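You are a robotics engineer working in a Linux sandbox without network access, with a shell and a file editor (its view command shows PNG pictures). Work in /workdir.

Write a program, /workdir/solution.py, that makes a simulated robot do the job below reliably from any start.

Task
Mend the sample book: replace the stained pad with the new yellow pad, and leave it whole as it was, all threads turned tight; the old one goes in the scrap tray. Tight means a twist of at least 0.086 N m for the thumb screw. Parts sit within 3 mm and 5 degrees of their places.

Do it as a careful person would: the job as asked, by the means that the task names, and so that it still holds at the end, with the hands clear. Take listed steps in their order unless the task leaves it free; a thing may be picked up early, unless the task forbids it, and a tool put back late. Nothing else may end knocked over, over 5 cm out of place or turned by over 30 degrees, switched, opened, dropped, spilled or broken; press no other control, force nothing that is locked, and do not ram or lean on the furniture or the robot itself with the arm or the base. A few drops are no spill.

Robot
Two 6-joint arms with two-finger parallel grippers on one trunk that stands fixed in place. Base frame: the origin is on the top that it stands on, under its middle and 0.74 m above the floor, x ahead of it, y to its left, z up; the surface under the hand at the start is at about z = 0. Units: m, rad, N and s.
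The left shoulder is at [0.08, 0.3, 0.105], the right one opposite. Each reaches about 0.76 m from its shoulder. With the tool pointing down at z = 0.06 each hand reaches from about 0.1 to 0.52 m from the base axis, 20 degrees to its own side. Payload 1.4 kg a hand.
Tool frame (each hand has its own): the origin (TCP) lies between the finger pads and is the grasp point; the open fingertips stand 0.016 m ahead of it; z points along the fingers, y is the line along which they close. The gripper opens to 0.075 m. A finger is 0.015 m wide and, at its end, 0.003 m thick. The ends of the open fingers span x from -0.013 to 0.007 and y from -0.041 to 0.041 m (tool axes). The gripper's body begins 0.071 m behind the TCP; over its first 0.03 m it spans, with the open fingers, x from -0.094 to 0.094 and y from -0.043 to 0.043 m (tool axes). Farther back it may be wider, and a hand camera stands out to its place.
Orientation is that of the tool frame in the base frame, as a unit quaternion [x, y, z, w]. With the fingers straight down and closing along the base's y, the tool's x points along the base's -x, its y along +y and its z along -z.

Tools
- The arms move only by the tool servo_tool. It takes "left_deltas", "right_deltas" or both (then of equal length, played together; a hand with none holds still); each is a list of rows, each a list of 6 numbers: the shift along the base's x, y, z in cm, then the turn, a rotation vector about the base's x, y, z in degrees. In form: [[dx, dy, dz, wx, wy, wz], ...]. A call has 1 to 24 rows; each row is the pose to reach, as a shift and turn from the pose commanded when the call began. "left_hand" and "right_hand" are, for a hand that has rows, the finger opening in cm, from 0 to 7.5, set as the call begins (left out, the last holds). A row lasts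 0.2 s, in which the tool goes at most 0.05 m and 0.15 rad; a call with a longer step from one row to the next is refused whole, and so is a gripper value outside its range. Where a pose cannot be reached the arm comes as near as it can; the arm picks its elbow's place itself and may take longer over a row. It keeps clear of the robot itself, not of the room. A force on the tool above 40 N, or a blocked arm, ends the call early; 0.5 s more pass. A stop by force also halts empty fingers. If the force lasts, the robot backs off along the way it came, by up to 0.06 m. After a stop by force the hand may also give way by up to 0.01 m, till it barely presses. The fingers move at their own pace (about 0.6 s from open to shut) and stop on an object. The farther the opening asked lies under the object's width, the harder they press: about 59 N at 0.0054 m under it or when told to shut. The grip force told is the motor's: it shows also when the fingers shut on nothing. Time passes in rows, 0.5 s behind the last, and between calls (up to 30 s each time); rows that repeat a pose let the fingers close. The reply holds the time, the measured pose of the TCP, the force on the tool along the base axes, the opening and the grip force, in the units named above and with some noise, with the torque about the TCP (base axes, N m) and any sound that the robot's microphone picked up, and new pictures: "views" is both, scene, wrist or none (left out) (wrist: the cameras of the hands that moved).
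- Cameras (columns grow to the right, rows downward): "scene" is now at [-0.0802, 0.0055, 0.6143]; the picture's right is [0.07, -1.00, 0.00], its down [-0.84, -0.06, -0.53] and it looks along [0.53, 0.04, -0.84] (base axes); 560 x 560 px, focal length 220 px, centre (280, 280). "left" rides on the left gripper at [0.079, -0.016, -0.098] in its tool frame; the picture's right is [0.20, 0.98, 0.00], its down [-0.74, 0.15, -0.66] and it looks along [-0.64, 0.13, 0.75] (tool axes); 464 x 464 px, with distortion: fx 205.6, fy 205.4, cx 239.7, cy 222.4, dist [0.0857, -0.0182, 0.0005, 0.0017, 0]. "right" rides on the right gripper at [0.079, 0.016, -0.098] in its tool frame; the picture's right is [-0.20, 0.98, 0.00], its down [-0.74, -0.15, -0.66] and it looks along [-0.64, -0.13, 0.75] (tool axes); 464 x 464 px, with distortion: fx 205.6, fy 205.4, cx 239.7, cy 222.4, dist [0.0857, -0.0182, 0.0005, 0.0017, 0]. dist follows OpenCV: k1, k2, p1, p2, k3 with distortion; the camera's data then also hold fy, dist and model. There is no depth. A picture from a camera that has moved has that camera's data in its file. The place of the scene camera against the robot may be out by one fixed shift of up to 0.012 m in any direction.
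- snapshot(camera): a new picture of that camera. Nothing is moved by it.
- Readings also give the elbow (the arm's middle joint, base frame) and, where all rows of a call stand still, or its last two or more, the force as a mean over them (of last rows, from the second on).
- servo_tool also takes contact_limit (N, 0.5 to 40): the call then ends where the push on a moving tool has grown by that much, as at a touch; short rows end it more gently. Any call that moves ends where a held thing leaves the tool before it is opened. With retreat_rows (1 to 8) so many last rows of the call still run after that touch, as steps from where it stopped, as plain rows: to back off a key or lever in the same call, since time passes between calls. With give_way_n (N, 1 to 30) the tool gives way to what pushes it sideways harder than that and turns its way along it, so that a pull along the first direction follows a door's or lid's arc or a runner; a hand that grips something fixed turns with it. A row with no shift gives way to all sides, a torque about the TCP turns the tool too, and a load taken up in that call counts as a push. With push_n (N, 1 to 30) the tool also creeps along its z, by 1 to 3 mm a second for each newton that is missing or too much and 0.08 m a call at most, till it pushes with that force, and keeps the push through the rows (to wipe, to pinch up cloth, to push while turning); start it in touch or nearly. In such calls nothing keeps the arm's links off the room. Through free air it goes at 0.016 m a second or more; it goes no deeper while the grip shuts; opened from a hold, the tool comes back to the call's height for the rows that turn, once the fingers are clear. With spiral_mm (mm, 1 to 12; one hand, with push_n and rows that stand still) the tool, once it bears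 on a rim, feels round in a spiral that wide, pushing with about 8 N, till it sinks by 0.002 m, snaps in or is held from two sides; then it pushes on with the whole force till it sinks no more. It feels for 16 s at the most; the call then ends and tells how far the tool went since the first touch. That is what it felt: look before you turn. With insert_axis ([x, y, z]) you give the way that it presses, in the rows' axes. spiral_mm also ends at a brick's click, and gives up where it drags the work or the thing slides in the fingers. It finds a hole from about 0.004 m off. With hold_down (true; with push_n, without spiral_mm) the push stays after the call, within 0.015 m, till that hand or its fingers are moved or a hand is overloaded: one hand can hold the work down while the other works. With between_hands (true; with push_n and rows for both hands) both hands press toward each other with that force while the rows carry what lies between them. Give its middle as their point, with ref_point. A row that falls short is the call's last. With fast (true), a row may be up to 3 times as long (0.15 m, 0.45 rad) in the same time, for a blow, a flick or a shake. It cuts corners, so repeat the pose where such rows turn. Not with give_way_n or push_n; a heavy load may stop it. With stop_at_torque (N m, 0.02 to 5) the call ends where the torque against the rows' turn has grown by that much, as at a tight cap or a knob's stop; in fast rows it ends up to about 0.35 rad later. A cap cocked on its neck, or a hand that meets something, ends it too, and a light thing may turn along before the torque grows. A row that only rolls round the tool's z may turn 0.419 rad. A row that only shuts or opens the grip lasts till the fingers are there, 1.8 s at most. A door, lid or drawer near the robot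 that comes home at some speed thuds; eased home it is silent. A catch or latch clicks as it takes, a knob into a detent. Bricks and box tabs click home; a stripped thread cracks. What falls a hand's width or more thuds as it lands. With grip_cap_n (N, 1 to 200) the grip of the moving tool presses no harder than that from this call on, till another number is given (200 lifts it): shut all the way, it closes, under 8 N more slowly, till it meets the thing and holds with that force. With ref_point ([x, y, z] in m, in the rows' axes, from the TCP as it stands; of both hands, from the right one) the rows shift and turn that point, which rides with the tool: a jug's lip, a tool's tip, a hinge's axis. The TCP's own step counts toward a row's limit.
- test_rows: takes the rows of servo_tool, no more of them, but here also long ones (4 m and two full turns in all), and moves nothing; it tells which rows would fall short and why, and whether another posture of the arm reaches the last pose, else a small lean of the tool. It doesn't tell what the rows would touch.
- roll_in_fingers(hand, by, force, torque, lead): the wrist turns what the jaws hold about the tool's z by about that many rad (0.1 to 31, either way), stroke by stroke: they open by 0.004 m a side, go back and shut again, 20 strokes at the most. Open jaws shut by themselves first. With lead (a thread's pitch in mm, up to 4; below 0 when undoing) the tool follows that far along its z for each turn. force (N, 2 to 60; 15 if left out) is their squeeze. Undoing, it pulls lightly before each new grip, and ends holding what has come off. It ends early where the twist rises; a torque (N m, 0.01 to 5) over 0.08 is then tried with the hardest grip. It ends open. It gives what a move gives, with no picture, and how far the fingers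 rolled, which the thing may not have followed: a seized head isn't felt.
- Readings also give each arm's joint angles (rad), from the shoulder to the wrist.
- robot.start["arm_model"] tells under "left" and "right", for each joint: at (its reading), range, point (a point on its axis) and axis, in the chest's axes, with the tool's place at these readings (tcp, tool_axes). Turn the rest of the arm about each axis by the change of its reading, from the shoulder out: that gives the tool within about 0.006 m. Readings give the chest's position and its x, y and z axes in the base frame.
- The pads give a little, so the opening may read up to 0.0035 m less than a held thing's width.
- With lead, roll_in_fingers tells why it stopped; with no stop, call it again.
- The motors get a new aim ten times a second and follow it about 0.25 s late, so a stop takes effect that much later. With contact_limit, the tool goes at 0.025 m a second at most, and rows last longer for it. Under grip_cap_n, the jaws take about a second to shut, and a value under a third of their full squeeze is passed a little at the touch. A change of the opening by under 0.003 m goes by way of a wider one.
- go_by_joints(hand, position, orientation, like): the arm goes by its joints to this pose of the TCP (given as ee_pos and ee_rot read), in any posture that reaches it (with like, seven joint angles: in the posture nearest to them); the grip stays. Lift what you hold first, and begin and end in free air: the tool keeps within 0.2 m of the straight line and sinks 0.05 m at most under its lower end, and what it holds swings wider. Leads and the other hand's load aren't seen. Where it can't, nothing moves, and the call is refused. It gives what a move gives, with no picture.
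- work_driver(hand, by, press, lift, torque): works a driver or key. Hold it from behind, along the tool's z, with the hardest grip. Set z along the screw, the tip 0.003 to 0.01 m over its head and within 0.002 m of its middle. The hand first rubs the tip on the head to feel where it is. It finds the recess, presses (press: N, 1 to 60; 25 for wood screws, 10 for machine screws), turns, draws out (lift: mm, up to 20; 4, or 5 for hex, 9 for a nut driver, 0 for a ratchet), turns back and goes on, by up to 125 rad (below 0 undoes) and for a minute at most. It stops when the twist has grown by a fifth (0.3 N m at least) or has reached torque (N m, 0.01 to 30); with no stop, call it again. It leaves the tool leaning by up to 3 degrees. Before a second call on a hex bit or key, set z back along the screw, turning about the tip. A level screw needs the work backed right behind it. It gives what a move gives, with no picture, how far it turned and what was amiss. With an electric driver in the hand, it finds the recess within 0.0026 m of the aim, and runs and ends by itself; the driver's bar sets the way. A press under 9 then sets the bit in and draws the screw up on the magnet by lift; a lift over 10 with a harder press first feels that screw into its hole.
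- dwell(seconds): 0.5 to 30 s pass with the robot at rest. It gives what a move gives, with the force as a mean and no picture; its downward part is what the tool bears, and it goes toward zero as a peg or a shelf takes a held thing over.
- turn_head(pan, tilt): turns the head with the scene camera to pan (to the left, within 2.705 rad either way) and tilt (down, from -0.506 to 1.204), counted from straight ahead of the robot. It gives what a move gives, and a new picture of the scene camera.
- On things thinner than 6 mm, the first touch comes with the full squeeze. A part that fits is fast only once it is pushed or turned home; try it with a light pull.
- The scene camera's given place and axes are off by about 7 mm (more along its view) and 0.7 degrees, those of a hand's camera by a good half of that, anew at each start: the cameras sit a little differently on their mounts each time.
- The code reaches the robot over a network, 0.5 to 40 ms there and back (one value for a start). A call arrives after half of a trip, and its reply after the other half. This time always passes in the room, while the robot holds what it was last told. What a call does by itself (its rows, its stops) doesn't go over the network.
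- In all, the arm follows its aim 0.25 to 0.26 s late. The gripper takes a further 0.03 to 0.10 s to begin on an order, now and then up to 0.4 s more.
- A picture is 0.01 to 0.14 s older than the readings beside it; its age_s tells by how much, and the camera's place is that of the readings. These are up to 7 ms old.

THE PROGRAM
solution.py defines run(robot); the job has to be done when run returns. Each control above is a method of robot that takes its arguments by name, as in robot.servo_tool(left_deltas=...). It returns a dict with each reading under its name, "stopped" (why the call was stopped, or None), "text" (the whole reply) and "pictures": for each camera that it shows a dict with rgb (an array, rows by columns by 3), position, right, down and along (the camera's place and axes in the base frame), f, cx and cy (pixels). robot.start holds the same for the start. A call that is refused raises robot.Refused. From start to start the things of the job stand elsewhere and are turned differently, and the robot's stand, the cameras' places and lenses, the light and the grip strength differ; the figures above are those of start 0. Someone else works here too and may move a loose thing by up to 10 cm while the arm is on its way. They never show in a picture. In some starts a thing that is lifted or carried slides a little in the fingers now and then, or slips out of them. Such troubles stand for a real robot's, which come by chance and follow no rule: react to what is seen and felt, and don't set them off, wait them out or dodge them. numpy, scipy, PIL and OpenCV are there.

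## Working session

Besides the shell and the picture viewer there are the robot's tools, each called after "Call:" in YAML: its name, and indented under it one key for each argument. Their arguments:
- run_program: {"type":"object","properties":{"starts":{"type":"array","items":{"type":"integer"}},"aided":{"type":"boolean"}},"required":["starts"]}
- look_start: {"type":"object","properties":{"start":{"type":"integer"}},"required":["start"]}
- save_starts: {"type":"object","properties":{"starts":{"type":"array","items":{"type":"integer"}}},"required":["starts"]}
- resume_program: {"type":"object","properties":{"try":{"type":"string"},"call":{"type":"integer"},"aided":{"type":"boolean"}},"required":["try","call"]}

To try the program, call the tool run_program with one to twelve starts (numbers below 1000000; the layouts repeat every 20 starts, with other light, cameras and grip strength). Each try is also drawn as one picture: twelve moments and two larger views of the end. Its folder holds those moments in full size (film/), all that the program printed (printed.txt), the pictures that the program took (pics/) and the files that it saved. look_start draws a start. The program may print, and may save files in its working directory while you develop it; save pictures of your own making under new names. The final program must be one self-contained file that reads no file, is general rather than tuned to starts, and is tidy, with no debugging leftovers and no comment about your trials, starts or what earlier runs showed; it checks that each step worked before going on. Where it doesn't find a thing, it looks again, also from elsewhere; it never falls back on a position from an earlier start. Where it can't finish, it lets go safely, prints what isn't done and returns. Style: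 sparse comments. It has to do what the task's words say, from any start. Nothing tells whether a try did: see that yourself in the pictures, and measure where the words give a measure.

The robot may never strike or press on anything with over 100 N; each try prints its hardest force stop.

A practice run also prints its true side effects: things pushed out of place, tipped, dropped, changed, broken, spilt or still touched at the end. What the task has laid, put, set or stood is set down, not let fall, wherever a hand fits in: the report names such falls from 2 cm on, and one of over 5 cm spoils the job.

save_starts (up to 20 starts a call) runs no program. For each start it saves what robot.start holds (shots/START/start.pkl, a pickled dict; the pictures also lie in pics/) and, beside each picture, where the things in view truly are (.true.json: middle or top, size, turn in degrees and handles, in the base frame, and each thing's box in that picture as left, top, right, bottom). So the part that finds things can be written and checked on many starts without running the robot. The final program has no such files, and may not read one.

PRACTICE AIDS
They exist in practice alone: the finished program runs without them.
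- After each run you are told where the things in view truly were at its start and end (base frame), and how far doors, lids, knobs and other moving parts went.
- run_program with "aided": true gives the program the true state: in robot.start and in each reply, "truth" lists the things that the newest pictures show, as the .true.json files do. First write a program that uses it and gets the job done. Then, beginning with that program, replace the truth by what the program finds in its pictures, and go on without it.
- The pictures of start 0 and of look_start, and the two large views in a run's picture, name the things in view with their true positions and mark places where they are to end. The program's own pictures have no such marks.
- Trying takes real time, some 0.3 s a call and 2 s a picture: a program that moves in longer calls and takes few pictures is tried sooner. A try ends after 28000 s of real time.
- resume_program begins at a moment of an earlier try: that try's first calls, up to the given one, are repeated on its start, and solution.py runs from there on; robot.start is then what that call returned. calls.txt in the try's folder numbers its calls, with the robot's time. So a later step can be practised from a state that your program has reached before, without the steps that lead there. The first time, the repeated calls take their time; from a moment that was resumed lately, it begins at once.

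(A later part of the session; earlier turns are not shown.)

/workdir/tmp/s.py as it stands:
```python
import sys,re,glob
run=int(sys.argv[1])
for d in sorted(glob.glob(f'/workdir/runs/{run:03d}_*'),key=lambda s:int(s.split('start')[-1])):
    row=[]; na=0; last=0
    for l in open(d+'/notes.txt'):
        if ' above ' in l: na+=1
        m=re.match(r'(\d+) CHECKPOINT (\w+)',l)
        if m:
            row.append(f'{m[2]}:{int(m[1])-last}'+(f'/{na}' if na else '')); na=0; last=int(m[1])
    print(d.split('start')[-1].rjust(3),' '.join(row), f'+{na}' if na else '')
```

Call:
run_program:
  starts: [1,3,4,5,7,8,9,12,13,15]
  aided: true

```text
start 1: the program ran to its end; ended at 1342 s after 942 calls; force stops 0; side effects: samples screw0 is still touched; picture: runs/021_start1/film.png
truly, at the start (base frame, m): blue pad middle [0.332, 0.023, 0.02], turned -90.0 degrees; green pad middle [0.332, 0.023, 0.029], turned -90.0 degrees; yellow pad middle [0.272, 0.248, 0.025], turned -90.0 degrees; titled cover middle [0.332, 0.023, 0.045], turned -90.0 degrees; thumb screw middle [0.347, 0.078, 0.049], turned -90.0 degrees; thumb screw middle [0.347, -0.032, 0.049], turned -90.0 degrees; stained pad middle [0.332, 0.023, 0.038], turned -90.0 degrees; scrap tray top [0.277, -0.202, 0.016], turned -90.0 degrees; scrap tray middle [0.277, -0.202, 0.023], turned -90.0 degrees; grey work board middle [0.357, 0.023, 0.012], turned -90.0 degrees; back cover middle [0.332, 0.023, 0.029], turned -90.0 degrees; leaflet middle [0.634, 0.02, 0.133], turned -87.0 degrees; blue paste cloth middle [0.282, -0.62, 0.027], its own corners [[0.344, -0.62, 0.015], [0.302, -0.696, 0.006], [0.351, -0.654, 0.006], [0.242, -0.529, 0.001]], 20% lying open; rag tray middle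 [0.387, -0.632, 0.007], turned -90.0 degrees; yellow duster middle [0.514, -0.643, 0.024], its own corners [[0.421, -0.615, 0.007], [0.455, -0.665, 0.006], [0.565, -0.721, 0.006], [0.52, -0.542, 0.016]], 25% lying open
truly, at the end (base frame, m): blue pad middle [0.332, 0.024, 0.021], turned -90.0 degrees; green pad middle [0.332, 0.024, 0.03], turned -90.0 degrees; yellow pad middle [0.331, 0.024, 0.039], turned -90.0 degrees; titled cover middle [0.331, 0.024, 0.045], turned -89.0 degrees; thumb screw middle [0.349, 0.081, 0.062], turned 52.0 degrees; thumb screw middle [0.442, -0.001, 0.027], turned 57.0 degrees; stained pad middle [0.277, -0.202, 0.021], turned -91.0 degrees; scrap tray top [0.277, -0.202, 0.016], turned -90.0 degrees; back cover middle [0.331, 0.024, 0.029], turned -90.0 degrees; grey work board middle [0.357, 0.023, 0.012], turned -90.0 degrees; scrap tray middle [0.277, -0.202, 0.023], turned -90.0 degrees; leaflet middle [0.634, 0.02, 0.133], turned -87.0 degrees; blue paste cloth middle [0.282, -0.62, 0.027], its own corners [[0.344, -0.62, 0.015], [0.302, -0.696, 0.006], [0.351, -0.654, 0.006], [0.242, -0.529, 0.001]], 20% lying open; rag tray middle [0.387, -0.632, 0.007], turned -90.0 degrees; yellow duster middle [0.514, -0.643, 0.024], its own corners [[0.421, -0.615, 0.007], [0.455, -0.665, 0.006], [0.565, -0.721, 0.006], [0.52, -0.542, 0.016]], 25% lying open
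FAILED Trouble('the left thumb screw would not take in its post')

start 3: the program ran to its end; ended at 1097 s after 660 calls; force stops 0; side effects: none; picture: runs/021_start3/film.png
truly, at the start (base frame, m): blue pad middle [0.332, -0.027, 0.02], turned -90.0 degrees; green pad middle [0.332, -0.027, 0.029], turned -90.0 degrees; yellow pad middle [0.272, 0.198, 0.025], turned -90.0 degrees; titled cover middle [0.332, -0.027, 0.045], turned -90.0 degrees; thumb screw middle [0.347, 0.028, 0.049], turned -90.0 degrees; thumb screw middle [0.347, -0.082, 0.049], turned -90.0 degrees; stained pad middle [0.332, -0.027, 0.038], turned -90.0 degrees; scrap tray top [0.277, -0.252, 0.016], turned -90.0 degrees; scrap tray middle [0.277, -0.252, 0.023], turned -90.0 degrees; grey work board middle [0.357, -0.027, 0.012], turned -90.0 degrees; back cover middle [0.332, -0.027, 0.029], turned -90.0 degrees; leaflet middle [0.648, -0.024, 0.133], turned -90.0 degrees; blue paste cloth middle [0.282, -0.67, 0.027], its own corners [[0.344, -0.67, 0.015], [0.302, -0.746, 0.006], [0.351, -0.704, 0.006], [0.242, -0.579, 0.001]], 20% lying open; rag tray middle [0.387, -0.682, 0.007], turned -90.0 degrees; yellow duster middle [0.514, -0.693, 0.024], its own corners [[0.421, -0.665, 0.007], [0.455, -0.715, 0.006], [0.565, -0.771, 0.006], [0.52, -0.592, 0.016]], 25% lying open
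truly, at the end (base frame, m): blue pad middle [0.332, -0.026, 0.02], turned -90.0 degrees; green pad middle [0.332, -0.026, 0.029], turned -90.0 degrees; yellow pad middle [0.331, -0.026, 0.038], turned -91.0 degrees; titled cover middle [0.332, -0.026, 0.045], turned -91.0 degrees; thumb screw middle [0.347, 0.028, 0.049], turned -15.0 degrees; thumb screw middle [0.346, -0.082, 0.049], turned -1.0 degrees; stained pad middle [0.278, -0.254, 0.021], turned -90.0 degrees; scrap tray top [0.277, -0.252, 0.016], turned -90.0 degrees; scrap tray middle [0.277, -0.252, 0.023], turned -90.0 degrees; blue paste cloth middle [0.282, -0.67, 0.027], its own corners [[0.344, -0.67, 0.015], [0.302, -0.746, 0.006], [0.351, -0.704, 0.006], [0.242, -0.579, 0.001]], 20% lying open; back cover middle [0.332, -0.026, 0.029], turned -90.0 degrees; grey work board middle [0.357, -0.027, 0.012], turned -90.0 degrees; rag tray middle [0.387, -0.682, 0.007], turned -90.0 degrees; yellow duster middle [0.514, -0.693, 0.024], its own corners [[0.421, -0.665, 0.007], [0.455, -0.715, 0.006], [0.565, -0.771, 0.006], [0.52, -0.592, 0.016]], 25% lying open

start 4: the program ran to its end; ended at 1122 s after 669 calls; force stops 0; side effects: none; picture: runs/021_start4/film.png
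truly, at the start (base frame, m): blue pad middle [0.332, 0.073, 0.02], turned -90.0 degrees; green pad middle [0.332, 0.073, 0.029], turned -90.0 degrees; yellow pad middle [0.272, 0.298, 0.025], turned -90.0 degrees; titled cover middle [0.332, 0.073, 0.045], turned -90.0 degrees; thumb screw middle [0.347, 0.128, 0.049], turned -90.0 degrees; thumb screw middle [0.347, 0.018, 0.049], turned -90.0 degrees; stained pad middle [0.332, 0.073, 0.038], turned -90.0 degrees; scrap tray top [0.277, -0.152, 0.016], turned -90.0 degrees; scrap tray middle [0.277, -0.152, 0.023], turned -90.0 degrees; grey work board middle [0.357, 0.073, 0.012], turned -90.0 degrees; back cover middle [0.332, 0.073, 0.029], turned -90.0 degrees; rag tray middle [0.387, -0.582, 0.007], turned -90.0 degrees; blue paste cloth middle [0.282, -0.57, 0.027], its own corners [[0.344, -0.57, 0.015], [0.302, -0.646, 0.006], [0.351, -0.604, 0.006], [0.242, -0.479, 0.001]], 20% lying open; leaflet middle [0.641, 0.073, 0.133], turned -90.0 degrees; yellow duster middle [0.514, -0.593, 0.024], its own corners [[0.421, -0.565, 0.007], [0.455, -0.615, 0.006], [0.565, -0.671, 0.006], [0.52, -0.492, 0.016]], 25% lying open
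truly, at the end (base frame, m): blue pad middle [0.331, 0.074, 0.02], turned -90.0 degrees; green pad middle [0.332, 0.074, 0.029], turned -90.0 degrees; yellow pad middle [0.331, 0.075, 0.038], turned -91.0 degrees; titled cover middle [0.331, 0.074, 0.045], turned -91.0 degrees; thumb screw middle [0.347, 0.129, 0.049], turned 5.0 degrees; thumb screw middle [0.346, 0.019, 0.049], turned -2.0 degrees; stained pad middle [0.28, -0.152, 0.021], turned -89.0 degrees; scrap tray top [0.277, -0.152, 0.016], turned -90.0 degrees; blue paste cloth middle [0.282, -0.57, 0.027], its own corners [[0.344, -0.57, 0.015], [0.302, -0.646, 0.006], [0.351, -0.604, 0.006], [0.242, -0.479, 0.001]], 20% lying open; scrap tray middle [0.277, -0.152, 0.023], turned -90.0 degrees; rag tray middle [0.387, -0.582, 0.007], turned -90.0 degrees; back cover middle [0.332, 0.074, 0.029], turned -90.0 degrees; grey work board middle [0.357, 0.073, 0.012], turned -90.0 degrees; yellow duster middle [0.514, -0.593, 0.024], its own corners [[0.421, -0.565, 0.007], [0.455, -0.615, 0.006], [0.565, -0.671, 0.006], [0.52, -0.492, 0.016]], 25% lying open; leaflet middle [0.641, 0.073, 0.133], turned -90.0 degrees

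start 5: the program ran to its end; ended at 181 s after 89 calls; force stops 0; side effects: none; picture: runs/021_start5/film.png
truly, at the start (base frame, m): blue pad middle [0.282, 0.123, 0.02], turned -90.0 degrees; green pad middle [0.282, 0.123, 0.029], turned -90.0 degrees; yellow pad middle [0.222, 0.348, 0.025], turned -90.0 degrees; titled cover middle [0.282, 0.123, 0.045], turned -90.0 degrees; thumb screw middle [0.297, 0.178, 0.049], turned -90.0 degrees; thumb screw middle [0.297, 0.068, 0.049], turned -90.0 degrees; stained pad middle [0.282, 0.123, 0.038], turned -90.0 degrees; scrap tray top [0.227, -0.102, 0.016], turned -90.0 degrees; grey work board middle [0.307, 0.123, 0.012], turned -90.0 degrees; back cover middle [0.282, 0.123, 0.029], turned -90.0 degrees; leaflet middle [0.592, 0.131, 0.133], turned -92.0 degrees; rag tray middle [0.337, -0.532, 0.007], turned -90.0 degrees; scrap tray middle [0.227, -0.102, 0.023], turned -90.0 degrees; yellow duster middle [0.464, -0.543, 0.024], its own corners [[0.371, -0.515, 0.007], [0.405, -0.565, 0.006], [0.515, -0.621, 0.006], [0.47, -0.442, 0.016]], 25% lying open; blue paste cloth middle [0.232, -0.52, 0.027], its own corners [[0.294, -0.52, 0.015], [0.252, -0.596, 0.006], [0.301, -0.554, 0.006], [0.192, -0.429, 0.001]], 20% lying open
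truly, at the end (base frame, m): blue pad middle [0.282, 0.122, 0.02], turned -90.0 degrees; green pad middle [0.282, 0.122, 0.029], turned -90.0 degrees; yellow pad middle [0.222, 0.348, 0.025], turned -90.0 degrees; titled cover middle [0.282, 0.122, 0.045], turned -90.0 degrees; thumb screw middle [0.349, 0.16, 0.023], turned 71.0 degrees; thumb screw middle [0.297, 0.067, 0.049], turned -90.0 degrees; stained pad middle [0.282, 0.122, 0.038], turned -90.0 degrees; scrap tray top [0.227, -0.102, 0.016], turned -90.0 degrees; grey work board middle [0.307, 0.123, 0.012], turned -90.0 degrees; back cover middle [0.282, 0.122, 0.029], turned -90.0 degrees; blue paste cloth middle [0.232, -0.52, 0.027], its own corners [[0.294, -0.52, 0.015], [0.252, -0.596, 0.006], [0.301, -0.554, 0.006], [0.192, -0.429, 0.001]], 20% lying open; rag tray middle [0.337, -0.532, 0.007], turned -90.0 degrees; leaflet middle [0.592, 0.131, 0.133], turned -92.0 degrees; scrap tray middle [0.227, -0.102, 0.023], turned -90.0 degrees; yellow duster middle [0.464, -0.543, 0.024], its own corners [[0.371, -0.515, 0.007], [0.405, -0.565, 0.006], [0.515, -0.621, 0.006], [0.47, -0.442, 0.016]], 25% lying open
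FAILED Trouble('the left arm was stopped: stopped in row 9 (left hand): the held thing left the tool; the commanded pose is now the measured one')

start 7: the program ran to its end; ended at 1023 s after 645 calls; force stops 0; side effects: samples screw1 is still touched; picture: runs/021_start7/film.png
truly, at the start (base frame, m): blue pad middle [0.332, 0.123, 0.02], turned -90.0 degrees; green pad middle [0.332, 0.123, 0.029], turned -90.0 degrees; yellow pad middle [0.272, 0.348, 0.025], turned -90.0 degrees; titled cover middle [0.332, 0.123, 0.045], turned -90.0 degrees; thumb screw middle [0.347, 0.178, 0.049], turned -90.0 degrees; thumb screw middle [0.347, 0.068, 0.049], turned -90.0 degrees; stained pad middle [0.332, 0.123, 0.038], turned -90.0 degrees; scrap tray top [0.277, -0.102, 0.016], turned -90.0 degrees; grey work board middle [0.357, 0.123, 0.012], turned -90.0 degrees; back cover middle [0.332, 0.123, 0.029], turned -90.0 degrees; scrap tray middle [0.277, -0.102, 0.023], turned -90.0 degrees; rag tray middle [0.387, -0.532, 0.007], turned -90.0 degrees; blue paste cloth middle [0.282, -0.52, 0.027], its own corners [[0.344, -0.52, 0.015], [0.302, -0.596, 0.006], [0.351, -0.554, 0.006], [0.242, -0.429, 0.001]], 20% lying open; leaflet middle [0.637, 0.117, 0.133], turned -93.0 degrees; yellow duster middle [0.514, -0.543, 0.024], its own corners [[0.421, -0.515, 0.007], [0.455, -0.565, 0.006], [0.565, -0.621, 0.006], [0.52, -0.442, 0.016]], 25% lying open
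truly, at the end (base frame, m): blue pad middle [0.332, 0.124, 0.02], turned -90.0 degrees; green pad middle [0.332, 0.124, 0.029], turned -90.0 degrees; yellow pad middle [0.332, 0.124, 0.038], turned -90.0 degrees; titled cover middle [0.332, 0.124, 0.045], turned -90.0 degrees; thumb screw middle [0.348, 0.178, 0.049], turned 19.0 degrees; thumb screw middle [0.342, 0.071, 0.056], turned -2.0 degrees; stained pad middle [0.277, -0.102, 0.021], turned -90.0 degrees; scrap tray top [0.277, -0.102, 0.016], turned -90.0 degrees; back cover middle [0.333, 0.123, 0.029], turned -90.0 degrees; grey work board middle [0.357, 0.123, 0.012], turned -90.0 degrees; scrap tray middle [0.277, -0.102, 0.023], turned -90.0 degrees; blue paste cloth middle [0.282, -0.52, 0.027], its own corners [[0.344, -0.52, 0.015], [0.302, -0.596, 0.006], [0.351, -0.554, 0.006], [0.242, -0.429, 0.001]], 20% lying open; rag tray middle [0.387, -0.532, 0.007], turned -90.0 degrees; leaflet middle [0.637, 0.117, 0.133], turned -93.0 degrees; yellow duster middle [0.514, -0.543, 0.024], its own corners [[0.421, -0.515, 0.007], [0.455, -0.565, 0.006], [0.565, -0.621, 0.006], [0.52, -0.442, 0.016]], 25% lying open
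FAILED Trouble('the right thumb screw is not between the fingers')

start 8: the program ran to its end; ended at 1498 s after 1145 calls; force stops 0; side effects: samples screw0 is still touched; picture: runs/021_start8/film.png
truly, at the start (base frame, m): blue pad middle [0.332, 0.023, 0.02], turned -90.0 degrees; green pad middle [0.332, 0.023, 0.029], turned -90.0 degrees; yellow pad middle [0.272, 0.248, 0.025], turned -90.0 degrees; titled cover middle [0.332, 0.023, 0.045], turned -90.0 degrees; thumb screw middle [0.347, 0.078, 0.049], turned -90.0 degrees; thumb screw middle [0.347, -0.032, 0.049], turned -90.0 degrees; stained pad middle [0.332, 0.023, 0.038], turned -90.0 degrees; scrap tray top [0.277, -0.202, 0.016], turned -90.0 degrees; scrap tray middle [0.277, -0.202, 0.023], turned -90.0 degrees; grey work board middle [0.357, 0.023, 0.012], turned -90.0 degrees; back cover middle [0.332, 0.023, 0.029], turned -90.0 degrees; blue paste cloth middle [0.282, -0.62, 0.027], its own corners [[0.344, -0.62, 0.015], [0.302, -0.696, 0.006], [0.351, -0.654, 0.006], [0.242, -0.529, 0.001]], 20% lying open; rag tray middle [0.387, -0.632, 0.007], turned -90.0 degrees; leaflet middle [0.648, -0.016, 0.133], turned -91.0 degrees; yellow duster middle [0.514, -0.643, 0.024], its own corners [[0.421, -0.615, 0.007], [0.455, -0.665, 0.006], [0.565, -0.721, 0.006], [0.52, -0.542, 0.016]], 25% lying open
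truly, at the end (base frame, m): blue pad middle [0.331, 0.024, 0.021], turned -90.0 degrees; green pad middle [0.331, 0.025, 0.03], turned -90.0 degrees; yellow pad middle [0.331, 0.025, 0.039], turned -90.0 degrees; titled cover middle [0.331, 0.025, 0.045], turned -90.0 degrees; thumb screw middle [0.351, 0.081, 0.066], turned 54.0 degrees; thumb screw middle [0.441, 0.0, 0.027], turned 18.0 degrees; stained pad middle [0.277, -0.202, 0.021], turned -90.0 degrees; scrap tray top [0.277, -0.202, 0.016], turned -90.0 degrees; back cover middle [0.331, 0.024, 0.029], turned -90.0 degrees; grey work board middle [0.357, 0.023, 0.012], turned -90.0 degrees; scrap tray middle [0.277, -0.202, 0.023], turned -90.0 degrees; blue paste cloth middle [0.282, -0.62, 0.027], its own corners [[0.344, -0.62, 0.015], [0.302, -0.696, 0.006], [0.351, -0.654, 0.006], [0.242, -0.529, 0.001]], 20% lying open; leaflet middle [0.648, -0.016, 0.133], turned -91.0 degrees; rag tray middle [0.387, -0.632, 0.007], turned -90.0 degrees; yellow duster middle [0.514, -0.643, 0.024], its own corners [[0.421, -0.615, 0.007], [0.455, -0.665, 0.006], [0.565, -0.721, 0.006], [0.52, -0.542, 0.016]], 25% lying open
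FAILED Trouble('the left thumb screw would not take in its post')

start 9: the program ran to its end; ended at 554 s after 318 calls; force stops 0; side effects: none; picture: runs/021_start9/film.png
truly, at the start (base frame, m): blue pad middle [0.332, 0.073, 0.02], turned -90.0 degrees; green pad middle [0.332, 0.073, 0.029], turned -90.0 degrees; yellow pad middle [0.272, 0.298, 0.025], turned -90.0 degrees; titled cover middle [0.332, 0.073, 0.045], turned -90.0 degrees; thumb screw middle [0.347, 0.128, 0.049], turned -90.0 degrees; thumb screw middle [0.347, 0.018, 0.049], turned -90.0 degrees; stained pad middle [0.332, 0.073, 0.038], turned -90.0 degrees; scrap tray top [0.277, -0.152, 0.016], turned -90.0 degrees; scrap tray middle [0.277, -0.152, 0.023], turned -90.0 degrees; grey work board middle [0.357, 0.073, 0.012], turned -90.0 degrees; back cover middle [0.332, 0.073, 0.029], turned -90.0 degrees; rag tray middle [0.387, -0.582, 0.007], turned -90.0 degrees; blue paste cloth middle [0.282, -0.57, 0.027], its own corners [[0.344, -0.57, 0.015], [0.302, -0.646, 0.006], [0.351, -0.604, 0.006], [0.242, -0.479, 0.001]], 20% lying open; yellow duster middle [0.514, -0.593, 0.024], its own corners [[0.421, -0.565, 0.007], [0.455, -0.615, 0.006], [0.565, -0.671, 0.006], [0.52, -0.492, 0.016]], 25% lying open; leaflet middle [0.635, 0.018, 0.133], turned -93.0 degrees
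truly, at the end (base frame, m): blue pad middle [0.331, 0.072, 0.021], turned -90.0 degrees; green pad middle [0.331, 0.072, 0.03], turned -90.0 degrees; yellow pad middle [0.278, 0.253, 0.024], turned -91.0 degrees; titled cover middle [0.362, 0.297, 0.022], turned -89.0 degrees; thumb screw middle [0.441, 0.097, 0.027], turned 66.0 degrees; thumb screw middle [0.441, 0.048, 0.027], turned 78.0 degrees; stained pad middle [0.277, -0.152, 0.021], turned -90.0 degrees; scrap tray top [0.277, -0.152, 0.016], turned -90.0 degrees; back cover middle [0.331, 0.072, 0.029], turned -90.0 degrees; grey work board middle [0.357, 0.073, 0.012], turned -90.0 degrees; scrap tray middle [0.277, -0.152, 0.023], turned -90.0 degrees; blue paste cloth middle [0.282, -0.57, 0.027], its own corners [[0.344, -0.57, 0.015], [0.302, -0.646, 0.006], [0.351, -0.604, 0.006], [0.242, -0.479, 0.001]], 20% lying open; rag tray middle [0.387, -0.582, 0.007], turned -90.0 degrees; yellow duster middle [0.514, -0.593, 0.024], its own corners [[0.421, -0.565, 0.007], [0.455, -0.615, 0.006], [0.565, -0.671, 0.006], [0.52, -0.492, 0.016]], 25% lying open; leaflet middle [0.635, 0.018, 0.133], turned -93.0 degrees
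FAILED Trouble('the left arm was stopped: stopped in row 9 (left hand): the held thing left the tool; the commanded pose is now the measured one')

start 12: the program ran to its end; ended at 1220 s after 860 calls; force stops 0; side effects: samples screw0 is still touched; picture: runs/021_start12/film.png
truly, at the start (base frame, m): blue pad middle [0.332, 0.023, 0.02], turned -90.0 degrees; green pad middle [0.332, 0.023, 0.029], turned -90.0 degrees; yellow pad middle [0.272, 0.248, 0.025], turned -90.0 degrees; titled cover middle [0.332, 0.023, 0.045], turned -90.0 degrees; thumb screw middle [0.347, 0.078, 0.049], turned -90.0 degrees; thumb screw middle [0.347, -0.032, 0.049], turned -90.0 degrees; stained pad middle [0.332, 0.023, 0.038], turned -90.0 degrees; scrap tray top [0.277, -0.202, 0.016], turned -90.0 degrees; scrap tray middle [0.277, -0.202, 0.023], turned -90.0 degrees; grey work board middle [0.357, 0.023, 0.012], turned -90.0 degrees; back cover middle [0.332, 0.023, 0.029], turned -90.0 degrees; leaflet middle [0.627, 0.059, 0.133], turned -90.0 degrees; blue paste cloth middle [0.282, -0.62, 0.027], its own corners [[0.344, -0.62, 0.015], [0.302, -0.696, 0.006], [0.351, -0.654, 0.006], [0.242, -0.529, 0.001]], 20% lying open; rag tray middle [0.387, -0.632, 0.007], turned -90.0 degrees; yellow duster middle [0.514, -0.643, 0.024], its own corners [[0.421, -0.615, 0.007], [0.455, -0.665, 0.006], [0.565, -0.721, 0.006], [0.52, -0.542, 0.016]], 25% lying open
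truly, at the end (base frame, m): blue pad middle [0.331, 0.024, 0.021], turned -90.0 degrees; green pad middle [0.331, 0.024, 0.03], turned -90.0 degrees; yellow pad middle [0.33, 0.024, 0.039], turned -90.0 degrees; titled cover middle [0.331, 0.025, 0.045], turned -90.0 degrees; thumb screw middle [0.35, 0.079, 0.063], turned 52.0 degrees; thumb screw middle [0.442, -0.002, 0.027], turned 64.0 degrees; stained pad middle [0.278, -0.203, 0.021], turned -90.0 degrees; scrap tray top [0.277, -0.202, 0.016], turned -90.0 degrees; back cover middle [0.331, 0.024, 0.029], turned -90.0 degrees; grey work board middle [0.357, 0.023, 0.012], turned -90.0 degrees; scrap tray middle [0.277, -0.202, 0.023], turned -90.0 degrees; leaflet middle [0.627, 0.059, 0.133], turned -90.0 degrees; blue paste cloth middle [0.282, -0.62, 0.027], its own corners [[0.344, -0.62, 0.015], [0.302, -0.696, 0.006], [0.351, -0.654, 0.006], [0.242, -0.529, 0.001]], 20% lying open; rag tray middle [0.387, -0.632, 0.007], turned -90.0 degrees; yellow duster middle [0.514, -0.643, 0.024], its own corners [[0.421, -0.615, 0.007], [0.455, -0.665, 0.006], [0.565, -0.721, 0.006], [0.52, -0.542, 0.016]], 25% lying open
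FAILED Trouble('the left thumb screw would not take in its post')

start 13: the program ran to its end; ended at 1122 s after 682 calls; force stops 0; side effects: none; picture: runs/021_start13/film.png
truly, at the start (base frame, m): blue pad middle [0.332, -0.027, 0.02], turned -90.0 degrees; green pad middle [0.332, -0.027, 0.029], turned -90.0 degrees; yellow pad middle [0.272, 0.198, 0.025], turned -90.0 degrees; titled cover middle [0.332, -0.027, 0.045], turned -90.0 degrees; thumb screw middle [0.347, 0.028, 0.049], turned -90.0 degrees; thumb screw middle [0.347, -0.082, 0.049], turned -90.0 degrees; scrap tray top [0.277, -0.252, 0.016], turned -90.0 degrees; scrap tray middle [0.277, -0.252, 0.023], turned -90.0 degrees; grey work board middle [0.357, -0.027, 0.012], turned -90.0 degrees; back cover middle [0.332, -0.027, 0.029], turned -90.0 degrees; leaflet middle [0.636, -0.038, 0.133], turned -93.0 degrees; blue paste cloth middle [0.282, -0.67, 0.027], its own corners [[0.344, -0.67, 0.015], [0.302, -0.746, 0.006], [0.351, -0.704, 0.006], [0.242, -0.579, 0.001]], 20% lying open; rag tray middle [0.387, -0.682, 0.007], turned -90.0 degrees; yellow duster middle [0.514, -0.693, 0.024], its own corners [[0.421, -0.665, 0.007], [0.455, -0.715, 0.006], [0.565, -0.771, 0.006], [0.52, -0.592, 0.016]], 25% lying open
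truly, at the end (base frame, m): blue pad middle [0.332, -0.026, 0.02], turned -91.0 degrees; green pad middle [0.332, -0.026, 0.029], turned -91.0 degrees; yellow pad middle [0.332, -0.026, 0.038], turned -91.0 degrees; titled cover middle [0.332, -0.026, 0.045], turned -91.0 degrees; thumb screw middle [0.347, 0.028, 0.049], turned -63.0 degrees; thumb screw middle [0.346, -0.082, 0.049], turned 2.0 degrees; stained pad middle [0.273, -0.253, 0.021], turned -90.0 degrees; scrap tray top [0.277, -0.252, 0.016], turned -90.0 degrees; scrap tray middle [0.277, -0.252, 0.023], turned -90.0 degrees; blue paste cloth middle [0.282, -0.67, 0.027], its own corners [[0.344, -0.67, 0.015], [0.302, -0.746, 0.006], [0.351, -0.704, 0.006], [0.242, -0.579, 0.001]], 20% lying open; back cover middle [0.332, -0.026, 0.029], turned -90.0 degrees; grey work board middle [0.357, -0.027, 0.012], turned -90.0 degrees; rag tray middle [0.387, -0.682, 0.007], turned -90.0 degrees; yellow duster middle [0.514, -0.693, 0.024], its own corners [[0.421, -0.665, 0.007], [0.455, -0.715, 0.006], [0.565, -0.771, 0.006], [0.52, -0.592, 0.016]], 25% lying open

start 15: the program ran to its end; ended at 594 s after 358 calls; force stops 0; side effects: none; picture: runs/021_start15/film.png
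truly, at the start (base frame, m): blue pad middle [0.282, 0.023, 0.02], turned -90.0 degrees; green pad middle [0.282, 0.023, 0.029], turned -90.0 degrees; yellow pad middle [0.222, 0.248, 0.025], turned -90.0 degrees; titled cover middle [0.282, 0.023, 0.045], turned -90.0 degrees; thumb screw middle [0.297, 0.078, 0.049], turned -90.0 degrees; thumb screw middle [0.297, -0.032, 0.049], turned -90.0 degrees; stained pad middle [0.282, 0.023, 0.038], turned -90.0 degrees; scrap tray top [0.227, -0.202, 0.016], turned -90.0 degrees; scrap tray middle [0.227, -0.202, 0.023], turned -90.0 degrees; grey work board middle [0.307, 0.023, 0.012], turned -90.0 degrees; back cover middle [0.282, 0.023, 0.029], turned -90.0 degrees; leaflet middle [0.581, 0.028, 0.133], turned -93.0 degrees; rag tray middle [0.337, -0.632, 0.007], turned -90.0 degrees; yellow duster middle [0.464, -0.643, 0.024], its own corners [[0.371, -0.615, 0.007], [0.405, -0.665, 0.006], [0.515, -0.721, 0.006], [0.47, -0.542, 0.016]], 25% lying open; blue paste cloth middle [0.232, -0.62, 0.027], its own corners [[0.294, -0.62, 0.015], [0.252, -0.696, 0.006], [0.301, -0.654, 0.006], [0.192, -0.529, 0.001]], 20% lying open
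truly, at the end (base frame, m): blue pad middle [0.281, 0.022, 0.021], turned -90.0 degrees; green pad middle [0.281, 0.022, 0.03], turned -90.0 degrees; yellow pad middle [0.264, 0.058, 0.038], turned -91.0 degrees; titled cover middle [0.311, 0.247, 0.022], turned -90.0 degrees; stained pad middle [0.227, -0.203, 0.021], turned -89.0 degrees; scrap tray top [0.227, -0.202, 0.016], turned -90.0 degrees; back cover middle [0.281, 0.022, 0.029], turned -90.0 degrees; grey work board middle [0.307, 0.023, 0.012], turned -90.0 degrees; scrap tray middle [0.227, -0.202, 0.023], turned -90.0 degrees; leaflet middle [0.581, 0.028, 0.133], turned -93.0 degrees; blue paste cloth middle [0.232, -0.62, 0.027], its own corners [[0.294, -0.62, 0.015], [0.252, -0.696, 0.006], [0.301, -0.654, 0.006], [0.192, -0.529, 0.001]], 20% lying open; rag tray middle [0.337, -0.632, 0.007], turned -90.0 degrees; yellow duster middle [0.464, -0.643, 0.024], its own corners [[0.371, -0.615, 0.007], [0.405, -0.665, 0.006], [0.515, -0.721, 0.006], [0.47, -0.542, 0.016]], 25% lying open
FAILED Trouble('the left arm was stopped: stopped in row 17 (left hand): the held thing left the tool; the commanded pose is now the measured one')
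```

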